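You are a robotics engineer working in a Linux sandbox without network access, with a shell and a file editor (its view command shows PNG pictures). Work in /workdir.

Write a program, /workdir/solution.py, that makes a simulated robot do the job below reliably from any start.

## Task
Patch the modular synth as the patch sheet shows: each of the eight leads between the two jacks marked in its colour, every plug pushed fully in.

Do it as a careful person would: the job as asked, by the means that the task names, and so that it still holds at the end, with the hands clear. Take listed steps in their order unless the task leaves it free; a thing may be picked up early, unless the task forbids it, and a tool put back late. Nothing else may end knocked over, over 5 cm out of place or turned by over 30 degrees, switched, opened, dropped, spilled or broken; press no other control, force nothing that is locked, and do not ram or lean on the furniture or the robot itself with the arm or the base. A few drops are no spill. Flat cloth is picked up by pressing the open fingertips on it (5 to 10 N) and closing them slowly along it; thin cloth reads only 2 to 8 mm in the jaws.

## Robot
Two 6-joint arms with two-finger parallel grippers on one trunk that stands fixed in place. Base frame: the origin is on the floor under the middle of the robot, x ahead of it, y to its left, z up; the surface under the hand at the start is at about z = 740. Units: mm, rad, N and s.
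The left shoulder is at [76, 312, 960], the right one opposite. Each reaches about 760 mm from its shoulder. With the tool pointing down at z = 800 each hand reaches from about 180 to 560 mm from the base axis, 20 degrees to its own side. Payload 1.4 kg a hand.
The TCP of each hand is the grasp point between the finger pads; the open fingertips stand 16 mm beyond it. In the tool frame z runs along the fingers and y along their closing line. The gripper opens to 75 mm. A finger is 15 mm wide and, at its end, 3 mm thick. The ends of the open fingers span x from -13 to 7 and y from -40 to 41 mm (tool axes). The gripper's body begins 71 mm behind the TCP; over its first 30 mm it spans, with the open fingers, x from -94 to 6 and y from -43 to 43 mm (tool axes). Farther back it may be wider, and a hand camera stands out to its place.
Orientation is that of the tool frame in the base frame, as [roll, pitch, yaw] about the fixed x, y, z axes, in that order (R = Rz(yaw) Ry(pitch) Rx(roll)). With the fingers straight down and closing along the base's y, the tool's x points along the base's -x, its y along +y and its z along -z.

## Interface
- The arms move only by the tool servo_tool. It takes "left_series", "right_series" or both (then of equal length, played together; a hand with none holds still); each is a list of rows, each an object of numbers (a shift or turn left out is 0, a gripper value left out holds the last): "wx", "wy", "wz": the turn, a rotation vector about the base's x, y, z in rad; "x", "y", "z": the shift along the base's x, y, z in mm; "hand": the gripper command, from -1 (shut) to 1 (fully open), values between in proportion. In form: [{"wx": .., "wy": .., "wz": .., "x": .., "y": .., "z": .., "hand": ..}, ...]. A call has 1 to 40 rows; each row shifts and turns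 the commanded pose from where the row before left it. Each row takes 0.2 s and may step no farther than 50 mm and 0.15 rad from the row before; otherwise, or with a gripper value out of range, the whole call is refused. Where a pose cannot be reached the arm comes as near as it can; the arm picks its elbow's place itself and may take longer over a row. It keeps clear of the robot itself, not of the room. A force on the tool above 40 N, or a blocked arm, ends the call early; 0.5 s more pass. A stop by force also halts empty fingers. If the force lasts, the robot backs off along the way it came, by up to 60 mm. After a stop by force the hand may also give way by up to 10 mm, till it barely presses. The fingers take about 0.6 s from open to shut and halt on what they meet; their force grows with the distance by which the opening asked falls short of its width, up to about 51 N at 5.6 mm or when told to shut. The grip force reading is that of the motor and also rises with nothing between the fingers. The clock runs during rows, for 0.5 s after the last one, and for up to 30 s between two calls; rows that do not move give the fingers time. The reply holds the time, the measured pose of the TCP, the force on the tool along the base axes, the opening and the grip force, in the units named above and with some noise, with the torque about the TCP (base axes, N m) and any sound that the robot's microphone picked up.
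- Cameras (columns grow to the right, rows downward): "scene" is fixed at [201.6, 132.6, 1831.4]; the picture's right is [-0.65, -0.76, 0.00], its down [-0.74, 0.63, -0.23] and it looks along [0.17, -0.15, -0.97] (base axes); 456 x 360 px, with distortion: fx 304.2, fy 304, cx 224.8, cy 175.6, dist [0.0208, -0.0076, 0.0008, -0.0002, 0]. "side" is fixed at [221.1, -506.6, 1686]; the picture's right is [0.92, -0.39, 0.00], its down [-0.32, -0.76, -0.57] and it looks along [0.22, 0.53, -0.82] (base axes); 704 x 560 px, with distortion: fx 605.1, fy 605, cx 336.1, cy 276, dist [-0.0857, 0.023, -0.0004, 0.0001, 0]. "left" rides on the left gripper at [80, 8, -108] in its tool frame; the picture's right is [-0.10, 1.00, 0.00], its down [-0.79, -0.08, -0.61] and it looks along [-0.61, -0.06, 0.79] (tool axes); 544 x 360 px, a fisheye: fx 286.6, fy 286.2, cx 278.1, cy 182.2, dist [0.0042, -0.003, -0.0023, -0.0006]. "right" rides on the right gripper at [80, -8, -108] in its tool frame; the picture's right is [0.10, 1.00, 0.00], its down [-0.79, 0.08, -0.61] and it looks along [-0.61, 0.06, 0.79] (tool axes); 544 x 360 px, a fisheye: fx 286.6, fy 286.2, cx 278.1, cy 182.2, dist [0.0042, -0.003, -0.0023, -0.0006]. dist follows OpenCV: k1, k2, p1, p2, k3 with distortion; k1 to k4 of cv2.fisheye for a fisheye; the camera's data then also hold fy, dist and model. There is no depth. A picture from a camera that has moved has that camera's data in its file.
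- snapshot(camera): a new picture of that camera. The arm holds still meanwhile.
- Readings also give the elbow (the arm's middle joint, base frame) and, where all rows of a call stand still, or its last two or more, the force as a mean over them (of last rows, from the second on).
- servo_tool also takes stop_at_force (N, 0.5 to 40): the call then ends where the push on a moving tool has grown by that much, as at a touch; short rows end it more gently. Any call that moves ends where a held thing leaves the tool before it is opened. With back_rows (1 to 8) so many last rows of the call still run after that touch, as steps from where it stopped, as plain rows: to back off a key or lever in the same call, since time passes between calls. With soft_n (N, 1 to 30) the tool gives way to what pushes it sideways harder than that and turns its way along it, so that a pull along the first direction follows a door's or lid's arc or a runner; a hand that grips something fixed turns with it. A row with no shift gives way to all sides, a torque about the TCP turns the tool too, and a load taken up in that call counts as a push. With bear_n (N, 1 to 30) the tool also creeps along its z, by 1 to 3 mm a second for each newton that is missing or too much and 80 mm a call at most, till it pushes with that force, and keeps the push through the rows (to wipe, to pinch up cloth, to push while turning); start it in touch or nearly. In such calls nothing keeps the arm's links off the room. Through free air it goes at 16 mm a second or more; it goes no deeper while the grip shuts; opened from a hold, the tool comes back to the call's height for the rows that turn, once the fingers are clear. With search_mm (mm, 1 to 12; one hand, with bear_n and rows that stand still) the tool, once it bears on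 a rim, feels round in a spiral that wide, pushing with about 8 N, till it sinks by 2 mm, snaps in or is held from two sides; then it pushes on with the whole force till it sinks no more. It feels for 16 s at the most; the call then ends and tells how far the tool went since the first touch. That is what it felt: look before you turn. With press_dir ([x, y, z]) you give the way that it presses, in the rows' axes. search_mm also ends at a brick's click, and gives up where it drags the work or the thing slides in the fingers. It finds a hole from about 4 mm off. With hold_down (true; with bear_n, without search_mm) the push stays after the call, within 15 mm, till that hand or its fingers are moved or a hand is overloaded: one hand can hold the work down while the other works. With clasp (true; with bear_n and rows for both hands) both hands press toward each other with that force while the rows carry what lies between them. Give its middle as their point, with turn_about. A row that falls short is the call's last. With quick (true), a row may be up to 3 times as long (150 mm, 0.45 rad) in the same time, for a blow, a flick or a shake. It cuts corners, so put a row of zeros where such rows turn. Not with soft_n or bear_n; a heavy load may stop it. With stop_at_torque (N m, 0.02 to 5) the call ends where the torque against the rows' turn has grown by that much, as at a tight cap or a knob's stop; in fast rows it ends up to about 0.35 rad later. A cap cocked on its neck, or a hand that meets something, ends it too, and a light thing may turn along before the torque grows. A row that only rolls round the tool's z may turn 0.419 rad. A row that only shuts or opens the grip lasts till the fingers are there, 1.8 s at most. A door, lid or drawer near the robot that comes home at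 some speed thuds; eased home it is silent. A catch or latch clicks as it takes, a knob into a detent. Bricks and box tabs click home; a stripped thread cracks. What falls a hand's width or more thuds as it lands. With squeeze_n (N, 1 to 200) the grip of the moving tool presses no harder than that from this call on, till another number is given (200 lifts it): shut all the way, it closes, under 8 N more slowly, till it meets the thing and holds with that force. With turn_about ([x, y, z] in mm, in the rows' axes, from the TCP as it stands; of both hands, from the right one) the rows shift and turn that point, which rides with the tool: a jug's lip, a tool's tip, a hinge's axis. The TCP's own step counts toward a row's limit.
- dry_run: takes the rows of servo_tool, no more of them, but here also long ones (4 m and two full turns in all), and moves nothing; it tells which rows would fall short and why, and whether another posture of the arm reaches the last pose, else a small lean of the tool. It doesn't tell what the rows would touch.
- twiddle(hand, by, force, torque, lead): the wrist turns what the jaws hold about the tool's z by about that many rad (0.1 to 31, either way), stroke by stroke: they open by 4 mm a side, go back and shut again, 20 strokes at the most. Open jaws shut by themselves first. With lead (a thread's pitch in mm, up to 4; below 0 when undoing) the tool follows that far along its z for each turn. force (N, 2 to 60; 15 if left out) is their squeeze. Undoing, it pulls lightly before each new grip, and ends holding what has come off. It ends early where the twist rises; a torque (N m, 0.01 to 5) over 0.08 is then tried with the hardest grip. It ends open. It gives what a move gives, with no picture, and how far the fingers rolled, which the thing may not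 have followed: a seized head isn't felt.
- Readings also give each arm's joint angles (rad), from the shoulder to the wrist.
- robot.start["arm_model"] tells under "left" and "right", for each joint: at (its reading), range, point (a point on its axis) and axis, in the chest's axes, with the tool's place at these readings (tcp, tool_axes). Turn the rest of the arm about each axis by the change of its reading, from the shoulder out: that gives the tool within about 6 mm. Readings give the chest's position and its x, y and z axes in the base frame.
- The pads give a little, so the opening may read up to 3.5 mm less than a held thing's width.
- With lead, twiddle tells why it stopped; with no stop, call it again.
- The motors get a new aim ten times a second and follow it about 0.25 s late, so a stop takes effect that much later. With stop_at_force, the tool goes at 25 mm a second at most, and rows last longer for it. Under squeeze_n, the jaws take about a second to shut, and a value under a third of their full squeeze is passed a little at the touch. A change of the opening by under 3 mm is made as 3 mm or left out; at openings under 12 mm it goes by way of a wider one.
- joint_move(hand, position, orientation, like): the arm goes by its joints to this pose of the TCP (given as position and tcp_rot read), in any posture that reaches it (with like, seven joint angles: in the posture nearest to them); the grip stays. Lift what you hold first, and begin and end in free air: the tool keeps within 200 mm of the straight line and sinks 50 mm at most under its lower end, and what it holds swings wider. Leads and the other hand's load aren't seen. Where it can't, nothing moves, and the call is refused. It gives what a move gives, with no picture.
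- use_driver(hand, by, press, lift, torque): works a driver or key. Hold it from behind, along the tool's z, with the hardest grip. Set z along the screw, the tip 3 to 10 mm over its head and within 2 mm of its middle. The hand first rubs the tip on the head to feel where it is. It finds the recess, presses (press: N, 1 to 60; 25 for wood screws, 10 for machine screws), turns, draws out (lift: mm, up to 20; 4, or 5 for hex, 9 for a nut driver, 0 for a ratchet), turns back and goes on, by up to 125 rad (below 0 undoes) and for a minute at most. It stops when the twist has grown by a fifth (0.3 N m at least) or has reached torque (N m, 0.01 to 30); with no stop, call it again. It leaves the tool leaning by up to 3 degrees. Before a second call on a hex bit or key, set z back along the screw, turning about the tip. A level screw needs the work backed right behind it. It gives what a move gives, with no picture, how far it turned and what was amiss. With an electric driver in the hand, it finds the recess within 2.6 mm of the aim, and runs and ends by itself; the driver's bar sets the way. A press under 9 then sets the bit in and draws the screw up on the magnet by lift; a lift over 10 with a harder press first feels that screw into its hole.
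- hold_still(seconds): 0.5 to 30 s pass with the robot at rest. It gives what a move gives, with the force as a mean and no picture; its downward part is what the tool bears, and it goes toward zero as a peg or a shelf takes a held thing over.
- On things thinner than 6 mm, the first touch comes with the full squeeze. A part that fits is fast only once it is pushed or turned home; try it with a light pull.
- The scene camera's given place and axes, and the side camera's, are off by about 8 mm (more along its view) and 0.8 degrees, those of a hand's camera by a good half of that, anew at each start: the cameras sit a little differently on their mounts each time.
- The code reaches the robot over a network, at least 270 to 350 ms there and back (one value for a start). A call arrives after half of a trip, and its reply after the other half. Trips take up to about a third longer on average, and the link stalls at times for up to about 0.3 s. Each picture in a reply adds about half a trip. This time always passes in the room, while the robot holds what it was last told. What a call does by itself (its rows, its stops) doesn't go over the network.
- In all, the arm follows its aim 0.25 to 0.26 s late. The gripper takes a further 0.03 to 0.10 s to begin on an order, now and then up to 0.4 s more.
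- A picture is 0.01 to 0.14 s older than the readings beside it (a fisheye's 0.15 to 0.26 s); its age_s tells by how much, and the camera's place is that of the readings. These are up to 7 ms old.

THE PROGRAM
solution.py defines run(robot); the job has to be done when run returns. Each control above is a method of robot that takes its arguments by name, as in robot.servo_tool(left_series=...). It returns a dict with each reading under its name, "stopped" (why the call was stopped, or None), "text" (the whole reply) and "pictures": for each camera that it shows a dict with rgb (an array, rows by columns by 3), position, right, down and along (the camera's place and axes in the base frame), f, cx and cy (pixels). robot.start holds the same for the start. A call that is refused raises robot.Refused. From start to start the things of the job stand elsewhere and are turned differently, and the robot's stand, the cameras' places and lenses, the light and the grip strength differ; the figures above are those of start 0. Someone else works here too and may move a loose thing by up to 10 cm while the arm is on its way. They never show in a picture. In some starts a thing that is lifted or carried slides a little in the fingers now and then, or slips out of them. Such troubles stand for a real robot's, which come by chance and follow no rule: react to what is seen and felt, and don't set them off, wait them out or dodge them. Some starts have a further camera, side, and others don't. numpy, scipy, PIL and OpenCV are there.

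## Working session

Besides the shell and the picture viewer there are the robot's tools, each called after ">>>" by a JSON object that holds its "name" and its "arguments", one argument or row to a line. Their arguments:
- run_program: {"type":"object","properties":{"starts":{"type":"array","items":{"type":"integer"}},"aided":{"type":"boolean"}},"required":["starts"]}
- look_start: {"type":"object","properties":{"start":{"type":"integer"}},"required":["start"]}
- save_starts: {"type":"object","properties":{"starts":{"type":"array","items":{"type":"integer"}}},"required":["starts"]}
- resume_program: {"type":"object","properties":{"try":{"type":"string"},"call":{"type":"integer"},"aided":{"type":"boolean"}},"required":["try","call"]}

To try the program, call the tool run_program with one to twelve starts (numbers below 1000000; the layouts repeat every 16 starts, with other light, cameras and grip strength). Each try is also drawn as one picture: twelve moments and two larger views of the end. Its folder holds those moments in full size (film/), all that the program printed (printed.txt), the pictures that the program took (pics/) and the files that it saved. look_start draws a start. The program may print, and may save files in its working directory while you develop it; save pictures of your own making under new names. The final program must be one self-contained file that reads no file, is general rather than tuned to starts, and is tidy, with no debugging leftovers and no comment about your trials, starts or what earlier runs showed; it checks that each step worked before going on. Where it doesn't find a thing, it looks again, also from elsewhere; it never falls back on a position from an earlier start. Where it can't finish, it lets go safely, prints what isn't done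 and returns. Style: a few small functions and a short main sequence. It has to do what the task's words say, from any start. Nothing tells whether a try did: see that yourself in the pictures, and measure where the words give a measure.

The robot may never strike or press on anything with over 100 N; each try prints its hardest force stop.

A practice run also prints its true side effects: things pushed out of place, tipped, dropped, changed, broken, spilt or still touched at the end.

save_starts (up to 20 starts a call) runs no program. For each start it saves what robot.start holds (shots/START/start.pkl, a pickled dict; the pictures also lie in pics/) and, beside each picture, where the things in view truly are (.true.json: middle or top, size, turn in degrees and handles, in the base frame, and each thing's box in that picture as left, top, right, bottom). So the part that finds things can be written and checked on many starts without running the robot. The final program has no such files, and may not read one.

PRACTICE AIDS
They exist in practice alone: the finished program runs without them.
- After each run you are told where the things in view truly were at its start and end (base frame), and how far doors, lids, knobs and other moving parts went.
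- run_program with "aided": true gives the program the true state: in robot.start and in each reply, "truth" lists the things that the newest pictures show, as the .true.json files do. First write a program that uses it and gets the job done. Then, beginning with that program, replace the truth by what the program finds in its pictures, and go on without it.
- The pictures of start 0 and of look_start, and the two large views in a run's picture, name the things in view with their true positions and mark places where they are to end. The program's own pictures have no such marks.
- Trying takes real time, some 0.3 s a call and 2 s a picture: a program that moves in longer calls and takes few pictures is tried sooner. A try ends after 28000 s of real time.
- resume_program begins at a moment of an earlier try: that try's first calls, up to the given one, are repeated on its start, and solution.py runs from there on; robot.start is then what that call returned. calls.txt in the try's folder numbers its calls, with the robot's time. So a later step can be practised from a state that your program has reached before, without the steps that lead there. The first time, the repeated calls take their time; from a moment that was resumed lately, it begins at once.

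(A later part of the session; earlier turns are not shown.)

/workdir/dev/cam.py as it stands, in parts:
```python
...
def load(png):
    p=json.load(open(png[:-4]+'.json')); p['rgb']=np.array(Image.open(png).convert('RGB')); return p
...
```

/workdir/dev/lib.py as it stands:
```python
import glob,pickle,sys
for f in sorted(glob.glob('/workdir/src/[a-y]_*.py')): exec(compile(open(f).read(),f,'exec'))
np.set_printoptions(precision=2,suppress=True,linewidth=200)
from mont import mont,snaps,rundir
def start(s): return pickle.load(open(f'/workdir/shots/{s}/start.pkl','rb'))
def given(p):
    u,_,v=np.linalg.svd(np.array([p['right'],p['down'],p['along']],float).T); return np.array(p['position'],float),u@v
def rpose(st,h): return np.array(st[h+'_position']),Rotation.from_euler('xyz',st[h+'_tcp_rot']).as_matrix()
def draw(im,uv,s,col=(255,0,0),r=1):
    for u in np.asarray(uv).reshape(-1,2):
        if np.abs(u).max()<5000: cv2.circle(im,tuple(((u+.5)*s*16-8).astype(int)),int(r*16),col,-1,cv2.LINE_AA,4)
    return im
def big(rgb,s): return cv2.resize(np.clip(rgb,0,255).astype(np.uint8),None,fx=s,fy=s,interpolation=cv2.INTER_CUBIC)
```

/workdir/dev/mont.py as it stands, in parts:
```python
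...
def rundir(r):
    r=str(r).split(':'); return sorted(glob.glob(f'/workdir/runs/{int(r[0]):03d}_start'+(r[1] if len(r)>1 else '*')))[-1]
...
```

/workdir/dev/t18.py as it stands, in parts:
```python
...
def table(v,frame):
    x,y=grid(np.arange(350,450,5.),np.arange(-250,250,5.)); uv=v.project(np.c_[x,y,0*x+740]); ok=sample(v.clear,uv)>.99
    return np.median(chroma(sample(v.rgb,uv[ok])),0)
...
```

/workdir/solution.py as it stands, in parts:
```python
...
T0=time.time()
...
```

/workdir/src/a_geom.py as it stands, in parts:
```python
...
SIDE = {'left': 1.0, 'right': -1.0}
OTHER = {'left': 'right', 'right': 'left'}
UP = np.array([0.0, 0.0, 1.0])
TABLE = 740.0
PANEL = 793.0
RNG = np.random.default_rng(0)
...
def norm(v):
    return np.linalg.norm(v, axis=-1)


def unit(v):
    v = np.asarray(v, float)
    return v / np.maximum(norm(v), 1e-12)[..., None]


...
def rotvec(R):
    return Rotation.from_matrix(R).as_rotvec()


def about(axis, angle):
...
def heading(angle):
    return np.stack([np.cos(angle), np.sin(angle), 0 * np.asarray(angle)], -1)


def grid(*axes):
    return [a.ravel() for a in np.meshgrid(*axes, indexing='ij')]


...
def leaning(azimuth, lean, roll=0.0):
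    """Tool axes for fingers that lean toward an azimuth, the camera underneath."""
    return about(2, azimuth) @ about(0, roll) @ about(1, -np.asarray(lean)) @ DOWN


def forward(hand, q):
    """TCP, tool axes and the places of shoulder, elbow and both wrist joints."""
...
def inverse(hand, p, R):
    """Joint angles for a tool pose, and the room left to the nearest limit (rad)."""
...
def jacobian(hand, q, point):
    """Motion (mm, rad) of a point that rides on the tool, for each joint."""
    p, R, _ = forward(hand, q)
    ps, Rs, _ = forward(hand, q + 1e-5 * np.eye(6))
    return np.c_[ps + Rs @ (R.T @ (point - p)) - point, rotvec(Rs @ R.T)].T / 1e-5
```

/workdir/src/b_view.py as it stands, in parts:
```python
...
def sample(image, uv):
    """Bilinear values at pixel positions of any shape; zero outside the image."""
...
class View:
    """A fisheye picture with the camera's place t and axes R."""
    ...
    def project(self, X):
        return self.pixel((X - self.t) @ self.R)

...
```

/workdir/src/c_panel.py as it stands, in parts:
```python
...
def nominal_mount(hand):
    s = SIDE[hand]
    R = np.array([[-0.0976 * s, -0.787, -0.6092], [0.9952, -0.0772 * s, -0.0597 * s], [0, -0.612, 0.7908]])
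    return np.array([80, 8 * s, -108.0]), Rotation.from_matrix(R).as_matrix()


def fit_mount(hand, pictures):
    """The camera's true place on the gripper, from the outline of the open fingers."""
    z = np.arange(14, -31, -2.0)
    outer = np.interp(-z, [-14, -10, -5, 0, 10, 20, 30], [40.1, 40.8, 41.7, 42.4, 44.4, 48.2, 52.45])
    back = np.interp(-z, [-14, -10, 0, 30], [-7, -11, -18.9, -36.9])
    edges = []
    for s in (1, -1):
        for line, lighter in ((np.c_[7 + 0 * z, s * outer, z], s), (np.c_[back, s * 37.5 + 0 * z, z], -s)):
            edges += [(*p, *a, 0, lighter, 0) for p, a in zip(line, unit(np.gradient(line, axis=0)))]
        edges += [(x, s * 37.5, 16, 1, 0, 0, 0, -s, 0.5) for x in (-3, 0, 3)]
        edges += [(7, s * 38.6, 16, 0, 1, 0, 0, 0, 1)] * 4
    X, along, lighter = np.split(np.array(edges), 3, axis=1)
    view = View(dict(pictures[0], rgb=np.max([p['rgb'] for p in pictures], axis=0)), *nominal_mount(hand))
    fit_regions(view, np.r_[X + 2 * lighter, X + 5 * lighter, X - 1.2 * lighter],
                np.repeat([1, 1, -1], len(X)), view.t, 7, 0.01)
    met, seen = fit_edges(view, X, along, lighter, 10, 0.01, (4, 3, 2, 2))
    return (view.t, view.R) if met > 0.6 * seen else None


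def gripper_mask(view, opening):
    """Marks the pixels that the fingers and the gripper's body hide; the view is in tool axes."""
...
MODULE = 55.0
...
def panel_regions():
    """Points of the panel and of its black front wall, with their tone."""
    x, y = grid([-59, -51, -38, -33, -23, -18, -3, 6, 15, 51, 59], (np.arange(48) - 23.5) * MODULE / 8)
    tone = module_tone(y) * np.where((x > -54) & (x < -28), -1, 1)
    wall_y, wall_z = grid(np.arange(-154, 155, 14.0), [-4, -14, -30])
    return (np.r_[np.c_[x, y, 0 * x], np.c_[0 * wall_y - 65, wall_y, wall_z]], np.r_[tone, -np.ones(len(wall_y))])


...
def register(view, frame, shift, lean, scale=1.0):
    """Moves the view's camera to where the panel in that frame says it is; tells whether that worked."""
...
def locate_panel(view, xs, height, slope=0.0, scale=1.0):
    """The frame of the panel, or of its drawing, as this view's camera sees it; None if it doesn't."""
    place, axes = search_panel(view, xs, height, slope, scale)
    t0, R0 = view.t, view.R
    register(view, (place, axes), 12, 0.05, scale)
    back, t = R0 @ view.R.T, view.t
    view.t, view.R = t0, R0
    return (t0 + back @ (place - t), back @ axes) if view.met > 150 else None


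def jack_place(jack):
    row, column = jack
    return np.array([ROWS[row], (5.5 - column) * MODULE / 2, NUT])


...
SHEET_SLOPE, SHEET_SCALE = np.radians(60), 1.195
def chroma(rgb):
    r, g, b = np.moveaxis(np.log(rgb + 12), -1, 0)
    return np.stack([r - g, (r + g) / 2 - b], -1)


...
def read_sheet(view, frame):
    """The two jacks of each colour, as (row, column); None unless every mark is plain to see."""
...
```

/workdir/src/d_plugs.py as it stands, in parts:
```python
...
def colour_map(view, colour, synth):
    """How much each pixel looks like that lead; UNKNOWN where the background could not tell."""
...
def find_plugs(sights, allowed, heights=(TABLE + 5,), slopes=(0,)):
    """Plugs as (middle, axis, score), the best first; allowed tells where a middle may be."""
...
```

```bash
cd /workdir; sed -i 's/^PANEL = 793.0/PANEL = 792.5/' src/a_geom.py; cat > src/e_arm.py <<'E'

# ---------------------------------------------------------------- moving an arm

STIFFNESS = np.array([300, 300, 400, 14, 14, 14]) * 1000.0


class Setback(Exception):
    """A step didn't work and has to be tried anew."""


class Arm:
    """An arm and its camera. Its poses are the readings, corrected by what the camera last saw of the panel."""

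    def __init__(self, robot, hand):
        self.robot, self.hand, self.reading = robot, hand, robot.start
        self.offset, self.mount, self.white = np.zeros(6), nominal_mount(hand), np.zeros(2)
        self.home = self.joints()
        self.snapped = False

    def read(self, name):
        return np.array(self.reading[f'{self.hand}_{name}'])

    def joints(self):
        R = Rotation.from_euler('xyz', self.read('tcp_rot')).as_matrix()
        return inverse(self.hand, self.read('position'), R)[0] + self.offset

    def pose(self):
        return forward(self.hand, self.joints())[:2]

    def radial(self, point):
        return np.arctan2(point[..., 1] - 300 * SIDE[self.hand], point[..., 0] - 60)

    def steps(self, path):
        p, R, _ = forward(self.hand, path - self.offset)
        return np.c_[np.diff(p, axis=0), rotvec(R[1:] @ R[:-1].transpose(0, 2, 1))]

    def follow(self, goals, step=35.0, opening=None, still=0, **options):
        """Moves through these joint angles; tells whether it got there without a stop."""
        path = [self.joints()]
        for goal in goals:
            steps = self.steps(np.linspace(path[-1], goal, 21))
            count = np.ceil(20 * max(norm(steps[:, :3]).max() / step, norm(steps[:, 3:]).max() / 0.13, 0.01))
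            path += list(np.linspace(path[-1], goal, int(count) + 1)[1:])
        rows = [dict(zip(('x', 'y', 'z', 'wx', 'wy', 'wz'), map(float, s)))
                for s in self.steps(np.array(path + [path[-1]] * still))]
        if opening is not None:
            rows[0]['hand'] = opening / 37.5 - 1
        return all(self.send(rows[i:i + 40], **options) for i in range(0, len(rows), 40))

    def send(self, rows, **options):
        self.reading = self.robot.servo_tool(**{self.hand + '_series': rows}, **options)
        self.snapped |= 'snap' in str(self.reading.get('heard'))
        return not self.reading['stopped']

    def solve(self, p, R):
        q, margin = inverse(self.hand, p, R)
        if margin < 0:
            raise Setback('a pose is out of reach')
        return q

    def move(self, p, R=None, **options):
        return self.follow([self.solve(p, self.pose()[1] if R is None else R)], **options)

    def shift(self, by, **options):
        return self.move(self.pose()[0] + by, **options)

    def grip(self, opening):
        self.send([{'hand': opening / 37.5 - 1}])
        return float(self.read('opening'))

    def yielding(self, point, force):
        """The joint angles by which a command has to lead the arm to push with that force at a point."""
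        return jacobian(self.hand, self.joints(), point)[:3].T @ force / STIFFNESS

    def picture(self):
        """A new view, placed by the arm's pose."""
        view = View(self.robot.snapshot(camera=self.hand)['pictures'][self.hand], *self.mount)
        view.clear, view.white = gripper_mask(view, float(self.read('opening'))), self.white
        p, R = self.pose()
        view.t, view.R = p + R @ view.t, R @ view.R
        return view

    def tool_of(self, view):
        R = view.R @ self.mount[1].T
        return view.t - R @ self.mount[0], R

    def trust(self, view):
        self.offset = self.offset + inverse(self.hand, *self.tool_of(view))[0] - self.joints()


# ---------------------------------------------------------------- the bench and the room it leaves

def hand_points(opening):
    """Points on the fingers (the first eight at their ends), the gripper's body and the camera, in tool axes."""
    z = np.array([16, 10, 4, -3, -11, -20, -30, -40, -52, -64.0])
    back = np.interp(-z, [-16, 0, 30, 64], [-4.5, -19, -37, -64])
    thick = np.interp(-z, [-16, 0, 20, 40, 64], [3, 6, 12, 21, 28])
    fingers = [(x, s * (opening / 2 + y), zi) for zi, b, t in zip(z, back, thick)
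               for s in (1, -1) for x, y in ((7, 0), (7, t), (b, 0), (b, 0.7 * t))]
    body = np.stack(grid([6, -44, -94], [-45, 0, 45], [-71, -105, -140]), 1)
    camera = np.stack(grid([62, 98], [-26, 26], [-92, -128]), 1)
    return np.r_[fingers, body, camera]


def box_distance(X, low, high):
    beyond = np.maximum(np.subtract(low, X), X - high)
    return norm(np.maximum(beyond, 0)) + np.minimum(beyond.max(-1), 0)


class Bench:
    """What is known of the synth, the sheet and the leads."""

    def __init__(self, robot):
        self.arms = {hand: Arm(robot, hand) for hand in SIDE}
        self.synth = self.sheet = self.patch = None
        self.plugged, self.seen = {}, {}

    def place(self, X):
        return self.synth[0] + np.asarray(X) @ self.synth[1].T

    def local(self, X):
        return (X - self.synth[0]) @ self.synth[1]

    def jack(self, jack):
        return self.place(jack_place(jack))

    def room(self, X):
        """Distance to the synth with its knobs and plugs, and to the sheet."""
        Y = self.local(X)
        room = np.minimum(box_distance(Y, [-66, -176, -99], [66, 176, 1]),
                          box_distance(Y, [26, -160, 0], [43, 160, 17]))
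        for jack in self.plugged:
            foot = jack_place(jack)
            room = np.minimum(room, box_distance(Y, foot, foot + 28 * UP) - 5)
        if self.sheet:
            room = np.minimum(room, box_distance((X - self.sheet[0]) @ self.sheet[1], [-195, -220, -200], [125, 220, 0]))
        return room

    def clearance(self, arm, p, R, opening):
        """For tool poses: joint angles, room to the joints' limits, and the hand's distance from everything.

        The fingers' ends may touch the table."""
        q, margin = inverse(arm.hand, p, R)
        X = p[..., None, :] + hand_points(opening) @ np.swapaxes(R, -1, -2)
        links = forward(arm.hand, q)[2][..., 1:, :]
        gaps = [self.room(X), X[..., 48:, 2] - TABLE, np.minimum(self.room(links), links[..., 2] - TABLE) - 45]
        return q, margin, np.concatenate(gaps, -1).min(-1)

    def look(self, arm, shift=7.0, lean=0.02):
        """A view from the arm; where it shows the panel, that corrects the arm's pose."""
        view = arm.picture()
        if register(view, self.synth, shift, lean):
            arm.trust(view)
        return view


def raised(arm, q, height):
    """Joint angles that bring the hand's lowest point up to a height, drawing back where the reach ends."""
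    p, R, _ = forward(arm.hand, q)
    rise = max(0, height - (p + hand_points(20) @ R.T)[:, 2].min())
    back, part = grid(np.arange(0, 150, 10), [1, 0.75, 0.5, 0.25, 0])
    qs, margin = inverse(arm.hand, p + np.outer(part * rise, UP) - np.outer(back, heading(arm.radial(p))), R)
    return qs[np.argmin(back + 2 * rise * (1 - part) + 1e4 * (margin < 0.03))] if margin.max() >= 0.03 else q


def travel(bench, arm, goal, height=900.0, **options):
    """Goes up, across and down to the goal, the other arm out of the way."""
    other = bench.arms[OTHER[arm.hand]]
    if norm(other.joints() - other.home) > 0.35:
        other.follow([raised(other, other.joints(), 920), other.home])
    way = [raised(arm, q, height) for q in (arm.joints(), goal)]
    if not arm.follow(way + [goal], **options):
        raise Setback('the arm met something on its way')


def viewpoint(bench, arm, target, aside=0.0, distance=280.0, leans=range(-10, 66, 5)):
    """Joint angles from which the camera sees the target above the fingertips, as steeply as it can."""
    lean, swing, far = grid(np.radians(leans), np.radians(np.arange(-60, 61, 10)), distance * np.array([1, 1.2, 1.5]))
    R = leaning(arm.radial(target) + swing, lean)
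    p = target - (R @ arm.mount[1] @ unit([0, -0.27, 1])) * far[:, None] - R @ arm.mount[0]
    q, margin, gap = bench.clearance(arm, p, R, 10)
    cost = np.abs(lean - lean[0]) + 2 * np.abs(swing - aside) + 2 * far / distance
    return q[np.argmin(cost + 100 * ((margin < 0.1) | (gap < 45) | (p[:, 2] < 850)))]
E
cat > src/f_survey.py <<'E'

# ---------------------------------------------------------------- getting to know the bench

def calibrate_camera(bench, arm):
    """Fits the camera's mount over the table; gives the last view."""
    pictures = [arm.robot.start['pictures'][arm.hand]]
    for y in (330, 250, 170):
        travel(bench, arm, arm.solve(np.array([380, SIDE[arm.hand] * y, 930]), leaning(0, 0.14)), opening=75)
        pictures.append(arm.robot.snapshot(camera=arm.hand)['pictures'][arm.hand])
        mount = fit_mount(arm.hand, pictures)
        if mount:
            arm.mount = mount
            break


def sight_synth(bench, arm):
    """A view with the whole panel in it, and the panel's frame as that view has it."""
    s = SIDE[arm.hand]
    for x, y, lean in ((470, 100, 0.38), (450, 0, 0.45), (450, 200, 0.38), (420, 100, 0.2)):
        travel(bench, arm, arm.solve(np.array([x, s * y, 940]), leaning(-0.35 * s, lean)), opening=0)
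        view = arm.picture()
        frame = locate_panel(view, np.arange(410, 700, 7.0), PANEL)
        if frame:
            return view, frame
    raise Setback('the synth was not found')


def panel_white(view, frame):
    X, tone = panel_regions()
    uv = view.project(frame[0] + X[(tone > 0) & (np.abs(X[:, 1] + MODULE / 2) > MODULE / 2)] @ frame[1].T)
    return np.median(chroma(sample(view.rgb, uv[sample(view.clear, uv) > 0.99])), 0)


def find_synth(bench):
    """Places the synth where the positions that both arms read agree best with their views of it."""
    sights, local, read = [], [], []
    for arm in bench.arms.values():
        arm.offset = np.zeros(6)
        view, frame = sight_synth(bench, arm)
        arm.white = panel_white(view, frame)
        travel(bench, arm, arm.solve(np.array([380, SIDE[arm.hand] * 330, 930]), leaning(0, 0.14)), opening=75)
        views = [view, arm.picture()]
        for view in views:
            p = arm.tool_of(view)[0]
            if register(view, frame, 12, 0.03):
                local.append((arm.tool_of(view)[0] - frame[0]) @ frame[1] @ [1, 1j, 0])
                read.append(p @ [1, 1j, 0])
                sights.append((arm, view, frame, inverse(arm.hand, p, arm.pose()[1])[0]))
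    local, read = np.array(local), np.array(read)
    yaw = np.angle(np.vdot(local - local.mean(), read - read.mean()))
    centre = read.mean() - np.exp(1j * yaw) * local.mean()
    bench.synth = np.array([centre.real, centre.imag, PANEL]), about(2, yaw)
E
cd dev; python - <<'E'
from lib import *
import json
# how do all layouts look: plug positions from truth
for s in range(16):
    T={}
    for f in glob.glob(f'/workdir/shots/{s}/pics/*.true.json'):
        for t in json.load(open(f))['things']:
            if 'plug' in t['name']: T.setdefault(t['name'].split()[0],set()).add(tuple(int(v) for v in t['centre'][:2]))
    print(s,' '.join(c[:3]+str(sorted(v)).replace(' ','') for c,v in T.items() if c in('red','blue','orange')))
E
```

```text
0 red[(497,227),(537,226)] ora[(593,-254),(628,-268)] blu[(587,276),(626,286)]
1 red[(499,222),(537,234)] ora[(586,-314),(624,-326)] blu[(586,228),(622,213)]
2 red[(500,275),(538,289)] ora[(585,-278),(623,-281)] blu[(605,286),(641,270)]
3 red[(515,321),(556,320)] ora[(587,-228),(626,-228)] blu[(585,287),(625,289)]
4 red[(508,366),(547,375)] ora[(626,-144),(664,-157)] blu[(610,379),(650,380)]
5 red[(391,143),(429,130)] ora[(686,-234),(725,-241)] blu[(589,262),(603,284)]
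6 red[(561,192),(601,190)] ora[(640,-299),(671,-322)] blu[(646,113),(686,114)]
7 red[(513,209),(552,202)] ora[(583,-269),(622,-277)] blu[(675,251),(714,240)]
8 red[(551,188),(588,179)] ora[(636,-282),(673,-267)] blu[(654,207),(672,220)]
9 red[(511,260),(551,266)] ora[(613,-234),(652,-239)] blu[(626,231),(665,240)]
10 red[(561,221),(601,216)] ora[(687,-128),(727,-121)] blu[(674,212),(707,190)]
11 red[(527,253),(556,250)] ora[(616,-273),(655,-282)] blu[(647,259),(687,260)]
12 red[(510,38),(549,46)] ora[(597,-440),(636,-447)] blu[(659,29),(695,46)]
13 red[(513,355),(553,347)] ora[(580,-141),(619,-135)] blu[(620,371),(659,362)]
14 red[(553,207),(592,207)] ora[(662,-339),(685,-323)] blu[(649,207),(688,216)]
15 red[(506,311),(545,316)] ora[(597,-193),(637,-194)] blu[(613,307),(650,292)]
```

```bash
cd /workdir; python - <<'E'
p='src/e_arm.py'; s=open(p).read()
s=s.replace("""        view.t, view.R = p + R @ view.t, R @ view.R
        return view
""","""        view.t, view.R, view.joints = p + R @ view.t, R @ view.R, self.joints() - self.offset
        return view
""").replace("self.offset = self.offset + inverse(self.hand, *self.tool_of(view))[0] - self.joints()","self.offset = inverse(self.hand, *self.tool_of(view))[0] - view.joints")
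open(p,'w').write(s)
p='src/c_panel.py'; s=open(p).read()
s=s.replace("if view.met > 150 else None","if view.met > 120 else None")
open(p,'w').write(s)
E
cat > src/f_survey.py <<'E'

# ---------------------------------------------------------------- getting to know the bench

def calibrate_camera(bench, arm):
    """Fits the camera's mount from pictures of the open fingers over the table."""
    pictures = [arm.robot.start['pictures'][arm.hand]]
    for y in (330, 250, 170):
        travel(bench, arm, arm.solve(np.array([380, SIDE[arm.hand] * y, 930]), leaning(0, 0.14)), opening=75)
        pictures.append(arm.robot.snapshot(camera=arm.hand)['pictures'][arm.hand])
        mount = fit_mount(arm.hand, pictures)
        if mount:
            arm.mount = mount
            return


def sight_synth(bench, arm):
    """A view with the whole panel in it, and the panel's frame as that view has it."""
    s = SIDE[arm.hand]
    for x, y, lean in ((470, 100, 0.38), (450, 0, 0.45), (450, 200, 0.38), (420, 100, 0.2)):
        travel(bench, arm, arm.solve(np.array([x, s * y, 930]), leaning(-0.35 * s, lean)), opening=0)
        view = arm.picture()
        frame = locate_panel(view, np.arange(410, 700, 7.0), PANEL)
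        if frame and view.met > 170:
            return view, frame
    raise Setback('the synth was not found')


def panel_white(view, frame):
    X, tone = panel_regions()
    uv = view.project(frame[0] + X[(tone > 0) & (np.abs(X[:, 1] + MODULE / 2) > MODULE / 2)] @ frame[1].T)
    return np.median(chroma(sample(view.rgb, uv[sample(view.clear, uv) > 0.99])), 0)


def find_synth(bench):
    """Places the synth where the positions that the arms read agree best with their views of it."""
    sights = []
    for arm in bench.arms.values():
        calibrate_camera(bench, arm)
        outer = arm.picture()
        inner, frame = sight_synth(bench, arm)
        arm.white = panel_white(inner, frame)
        for view in (outer, inner):
            if register(view, frame, 8, 0.02):
                view.t, view.R = (view.t - frame[0]) @ frame[1], frame[1].T @ view.R
                sights.append((arm, view))
    local = np.array([arm.tool_of(view)[0] for arm, view in sights]) @ [1, 1j, 0]
    read = np.array([forward(arm.hand, view.joints)[0] for arm, view in sights]) @ [1, 1j, 0]
    yaw = np.angle(np.vdot(local - local.mean(), read - read.mean()))
    centre = read.mean() - np.exp(1j * yaw) * local.mean()
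    bench.synth = np.array([centre.real, centre.imag, PANEL]), about(2, yaw)
    for arm, view in sights:
        view.t, view.R = bench.place(view.t), bench.synth[1] @ view.R
        arm.trust(view)


def find_synth_again(bench, arm):
    _, (place, axes) = sight_synth(bench, arm)
    if norm(place - bench.synth[0]) > 15 or norm(rotvec(axes @ bench.synth[1].T)) > 0.05:
        bench.synth = np.r_[place[:2], PANEL], about(2, rotvec(axes)[2])


def read_patch(bench):
    """Reads the sheet from one place after another until two readings agree."""
    readings = []
    for aside, distance in ((0, 300), (-40, 270), (40, 330), (80, 300), (-80, 300), (0, 380)) * 2:
        for arm in list(bench.arms.values())[::-1 if bench.synth[0][1] < 0 else 1]:
            middle = bench.sheet[0] if bench.sheet else bench.synth[0] + [250, 0, 115]
            goal = viewpoint(bench, arm, middle + [0, aside, 0], -0.6 * arm.radial(middle), distance, (50, 55, 60))
            travel(bench, arm, goal, opening=0)
            view = arm.picture()
            frame = locate_panel(view, np.arange(660, 960, 10.0), 907, SHEET_SLOPE, SHEET_SCALE)
            patch = frame and read_sheet(view, frame)
            if patch:
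                bench.sheet = frame
                if patch in readings:
                    bench.patch = patch
                    return
                readings.append(patch)
                break
    raise Setback('the patch sheet could not be read')
E
cat > dev/hook.py <<'E'

# ================================================================ development hooks
import pickle, time, sys
np.set_printoptions(precision=2, suppress=True, linewidth=200)
LOG = open('log.pk', 'wb'); T0 = time.time()
def rec(kind, **kw):
    pickle.dump((kind, Proxy.n, kw), LOG); LOG.flush()
def pack(r):
    r = {k: v for k, v in r.items() if k not in ('arm_model',)}
    if 'pictures' in r:
        r['pictures'] = {c: dict(p, rgb=cv2.imencode('.png', p['rgb'])[1]) for c, p in r['pictures'].items() if c in SIDE}
    return r
class Proxy:
    n = 0; t = 0; truth = None
    def __init__(s, robot):
        s.robot, s.start, s.Refused = robot, robot.start, robot.Refused; rec('start', r=pack(robot.start))
    def __getattr__(s, name):
        def f(**kw):
            r = getattr(s.robot, name)(**kw); Proxy.n += 1; Proxy.t = r.get('time', Proxy.t)
            if name == 'snapshot': Proxy.truth = r.get('truth')
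            rec('call', name=name, kw=kw, r=pack(r))
            if r.get('stopped') and 'as was asked' not in r['stopped']: say('STOP', r['stopped'][:150])
            if r.get('heard'): say('heard', r['heard'])
            return r
        return f
TXT = open('notes.txt', 'w')
def say(*a):
    print(f'[{Proxy.n} {Proxy.t:.0f}s]', *[round(float(x), 2) if isinstance(x, (float, np.floating)) else x for x in a], file=TXT, flush=True)
def truth(c): return [(t['centre'], t.get('tilt')) for t in Proxy.truth or [] if t['name'].startswith(c) and 'plug' in t['name']]
def state(b):
    return dict(synth=b.synth, sheet=b.sheet, patch=b.patch, plugged=dict(b.plugged), seen=dict(b.seen), arms={h: dict(offset=a.offset, mount=a.mount, white=a.white, home=a.home) for h, a in b.arms.items()})
_look = Bench.look
def look(self, arm, *a, **k):
    o = arm.offset.copy(); v = _look(self, arm, *a, **k)
    p, R, _ = forward(arm.hand, v.joints + o); p1, R1 = arm.tool_of(v)
    rec('look', hand=arm.hand, t=v.t, R=v.R, met=v.met, opening=float(arm.read('opening')), moved=p1 - p, state=state(self), caller=sys._getframe(1).f_code.co_name)
    return v
Bench.look = look
_run = run
def run(robot):
    try: _run(Proxy(robot))
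    except Exception:
        import traceback; say(traceback.format_exc()); raise
    finally: say('end', 'real', time.time() - T0)
E
cat > dev/mk.sh <<'E'
#!/bin/bash
# mk.sh [experiment.py] : builds solution.py with the development hooks
cd /workdir; cat src/[a-z]_*.py $1 dev/hook.py > solution.py; python -m pyflakes solution.py 2>/dev/null | head; python -c "import ast;ast.parse(open('solution.py').read())"
E
chmod +x dev/mk.sh; cat >> dev/lib.py <<'E'
class Log:
    def __init__(s,r):
        s.dir=rundir(r); s.calls={}; s.looks={}; s.recs=[]
        with open(s.dir+'/log.pk','rb') as f:
            while True:
                try: k,n,kw=pickle.load(f)
                except Exception: break
                if k=='start': s.start=kw['r']
                elif k=='call': s.calls[n]=kw
                elif k=='look': s.looks[n]=kw
                else: s.recs.append((k,n,kw))
        s.snaps=[n for n,c in s.calls.items() if c['name']=='snapshot']
    def pic(s,n):
        c=s.calls[n]; p=c['r']['pictures'][c['kw']['camera']]; return dict(p,rgb=cv2.imdecode(p['rgb'],1))
    def view(s,n):
        l=s.looks[n]; a=l['state']['arms'][l['hand']]; v=View(s.pic(n),*a['mount']); v.clear=gripper_mask(v,l['opening']); v.white=a['white']; v.t,v.R,v.met=l['t'],l['R'],l['met']; v.synth=l['state']['synth']; v.mount=a['mount']; return v
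    def img(s,n,flip=True):
        im=s.pic(n)['rgb']; im=(im[::-1,::-1] if flip else im).copy(); return cv2.putText(im,s.dir.split('_')[-1][5:]+':'+str(n)+s.calls[n]['kw']['camera'][0],(3,14),0,.5,(255,255,0),1,cv2.LINE_AA)
    def truth(s,n,c): return [(t['centre'],t.get('tilt')) for t in s.calls[n]['r'].get('truth') or [] if t['name'].startswith(c) and 'plug' in t['name']]
def runs(r): return [f"{r}:{d.split('start')[-1]}" for d in sorted(glob.glob(f'/workdir/runs/{r:03d}_start*'),key=lambda d:int(d.split('start')[-1]))]
E
cd dev; cat > t22.py <<'E'
from lib import *
import json
# reach of table picks for tips pointing toward the middle
Gp=np.array([-2,0,11.7])
for yaw in(-120,-90,-60):
  print('tip heading',yaw)
  for y in(50,150,250,350,450):
    line=''
    for x in range(320,740,30):
        d=heading(np.radians(yaw)); best='.'
        for roll in(25,20,15,10,5,0):
            for sg in(1,-1):
                R=leaning(np.radians(yaw+180),np.radians(56-90),np.radians(roll*sg)); q,m=inverse('left',np.array([x,y,745])-R@Gp,R)
                q2,m2=inverse('left',np.array([x,y,790])-R@Gp,R)
                if min(m,m2)>.04: best=str(roll//5)
        line+=best
    print(y,line)
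print('    '+''.join(str(x//100) for x in range(320,740,30)))
E
python t22.py
```

```text
tip heading -120
50 000000135.....
150 000000125.....
250 00000024......
350 0000135.......
450 0025..........
tip heading -90
50 410000000124..
150 000000000024..
250 000000000135..
350 00000000235...
450 000001245.....
tip heading -60
50 ..............
150 ..............
250 00000000023445
350 00000000000134
450 0000000001245.
    33344455556667
```

```bash
cd /workdir; cat > src/g_take.py <<'E'

# ---------------------------------------------------------------- finding and taking a plug

GRIP_POINT = np.array([-2, 0, 11.7])
TIP_REACH = 26.0
WIDE = 22.0


def free_space(bench):
    return lambda X: (X[:, 0] > 240) & (X[:, 0] < 800) & (np.abs(X[:, 1]) < 650) & (bench.room(X) > 3)


def sight(bench, arm, colour):
    view = bench.look(arm)
    return view, colour_map(view, colour, bench.synth)


def survey_leads(bench):
    """Notes roughly where each lead lies."""
    best = {}
    for arm in bench.arms.values():
        s = SIDE[arm.hand]
        for target in ((380, 110 * s), (380, 330 * s), (520, bench.synth[0][1] + 290 * s),
                       (660, bench.synth[0][1] + 290 * s)):
            travel(bench, arm, viewpoint(bench, arm, np.r_[target, TABLE], distance=320), opening=0)
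            view = bench.look(arm)
            for colour in COLOURS:
                plugs = find_plugs([(view, colour_map(view, colour, bench.synth))], free_space(bench))
                if sum(plug[2] - 0.45 for plug in plugs) > best.get(colour, 0):
                    best[colour], bench.seen[colour] = sum(plug[2] - 0.45 for plug in plugs), plugs


def plan_grasp(bench, arm, middle, axis):
    """The best way to take a plug, as (cost, TCP, tool axes, way in, slant of the plug in the fingers), or None."""
    slant, roll = grid(np.radians([53, 56, 60, 66]), np.radians(np.arange(-180, 180, 4)))
    level = unit(np.cross(axis, UP) + [1e-6, 0, 0])
    way = np.outer(np.cos(roll), np.cross(axis, level)) + np.outer(np.sin(roll), level)
    x = np.outer(np.sin(slant), axis) - np.cos(slant)[:, None] * way
    z = np.outer(np.cos(slant), axis) + np.sin(slant)[:, None] * way
    R = np.stack([x, np.cross(z, x), z], -1)
    p = middle + (MIDDLE - TIP_REACH) * axis - R @ GRIP_POINT
    _, margin, gap = bench.clearance(arm, p, R, WIDE)
    _, margin_before, gap_before = bench.clearance(arm, p - 40 * way + 10 * UP, R, WIDE)
    dig = TABLE - (p[:, None] + hand_points(WIDE)[:8] @ R.transpose(0, 2, 1))[..., 2].min(1)
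    margin, gap = np.minimum(margin, margin_before), np.minimum(gap, gap_before)
    cost = (slant - slant[0]) * 5 + np.maximum(dig, 0) + np.maximum(14 - gap, 0) / 4 + 4 * np.maximum(0.25 - margin, 0)
    cost[(margin < 0.05) | (gap < 4) | (dig > 3)] = np.inf
    i = cost.argmin()
    return (cost[i], p[i], R[i], way[i], slant[i]) if np.isfinite(cost[i]) else None


def take_lying(bench, arm, colour, middle, axis):
    """Takes a plug that lies on the table; gives its slant in the fingers."""
    for back, reach in ((50, 30), (18, 12), (None, None)):
        plan = plan_grasp(bench, arm, middle, axis)
        if not plan:
            raise Setback('the plug cannot be reached')
        _, p, R, way, slant = plan
        if back is None:
            break
        if back > 30:
            travel(bench, arm, arm.solve(p + back * UP, R), opening=WIDE)
        else:
            arm.move(p + back * UP, R, still=1)
        plugs = find_plugs([sight(bench, arm, colour)], lambda X: norm(X - middle) < reach)
        say('lying', back, [(q[0] - middle, np.degrees(rotvec(np.eye(3))[0] + np.arccos(min(1, q[1] @ axis))).round(1), round(q[2], 2)) for q in plugs])
        if not plugs:
            raise Setback('the plug is no longer there')
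        middle, axis, _ = min(plugs, key=lambda plug: norm(plug[0] - middle) - 40 * plug[2])
    arm.move(p + 12 * UP, R)
    if arm.move(p - 18 * UP, R, step=3, stop_at_force=4):
        raise Setback('the fingers did not meet the table')
    say('touch', arm.pose()[0] - p, arm.read('force'))
    plugs = find_plugs([sight(bench, arm, colour)], lambda X: norm(X - middle) < 10)
    say('down', [((q[0] - arm.pose()[0]) @ arm.pose()[1], round(q[2], 2)) for q in plugs])
    say('opening', arm.grip(0))
    return slant
E
cat > dev/x1.py <<'E'

def run(robot):
    bench = Bench(robot)
    find_synth(bench); say('synth', bench.synth[0], np.degrees(rotvec(bench.synth[1])[2]), [a.offset for a in bench.arms.values()])
    read_patch(bench); say('sheet', bench.sheet[0], bench.patch == {'red': [(0, 1), (1, 2)], 'orange': [(0, 0), (1, 5)], 'yellow': [(0, 2), (1, 4)], 'green': [(0, 3), (1, 6)], 'blue': [(0, 5), (1, 8)], 'purple': [(0, 7), (1, 9)], 'pink': [(0, 6), (1, 11)], 'black': [(0, 8), (1, 10)]})
    survey_leads(bench); rec('state', **state(bench)); plans = {}
    for c, P in bench.seen.items():
        opts = [(g[0], h, p) for p in P for h, a in bench.arms.items() for g in [plan_grasp(bench, a, p[0], p[1])] if g and p[2] > .58]
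        say(c, [(p[0][:2].round(), int(np.degrees(np.arctan2(p[1][1], p[1][0]))), round(p[2], 2)) for p in P], [(round(o[0], 1), o[1]) for o in opts])
        if opts: plans[c] = min(opts, key=lambda o: o[0])
    k = int(robot.start['pictures']['scene']['rgb'].astype(int).sum())
    c = list(plans)[k % len(plans)]; _, h, plug = plans[c]; arm = bench.arms[h]; other = bench.arms[OTHER[h]]; s = SIDE[h]; say('take', c, h)
    slant = take_lying(bench, arm, c, plug[0], plug[1]); rec('held', colour=c, slant=slant, hand=h)
    bench.look(arm); arm.shift(40 * UP, step=15); bench.look(arm); say(truth(c))
    arm.follow([raised(arm, arm.joints(), 1000)], step=25); bench.look(arm)
    col = 3 if h == 'left' else 8; J = bench.jack((0, col)); az = .6 * arm.radial(J); R = leaning(az, slant - .09)
    tip = GRIP_POINT + TIP_REACH * np.array([np.sin(slant), 0, np.cos(slant)])
    front = bench.place(jack_place((0, col)) + [-120, 0, 0]); front[2] = 960
    arm.move(front - R @ tip, R, step=25, still=3)
    other.follow([viewpoint(bench, other, np.r_[front[:2], 840], distance=380, leans=(45, 50))], opening=0); bench.look(other); say(truth(c)); bench.look(arm)
    front[2] = 825; arm.move(front - R @ tip, R, step=20, still=2); bench.look(other); say(truth(c)); bench.look(arm)
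    arm.move(J + 30 * UP - R @ tip, R, step=15, still=1); bench.look(other); say(truth(c))
    for z in (15, 6, 4):
        v = bench.look(arm); p, Q = arm.pose(); say('hover', v.met, p + Q @ tip - J); arm.move(J + z * UP - R @ tip, R, still=1)
    v = bench.look(arm); p, Q = arm.pose(); say('hover', v.met, p + Q @ tip - J); bench.look(other); say(truth(c))
E
dev/mk.sh dev/x1.py; wc -l solution.py
```

```text
885 solution.py
```

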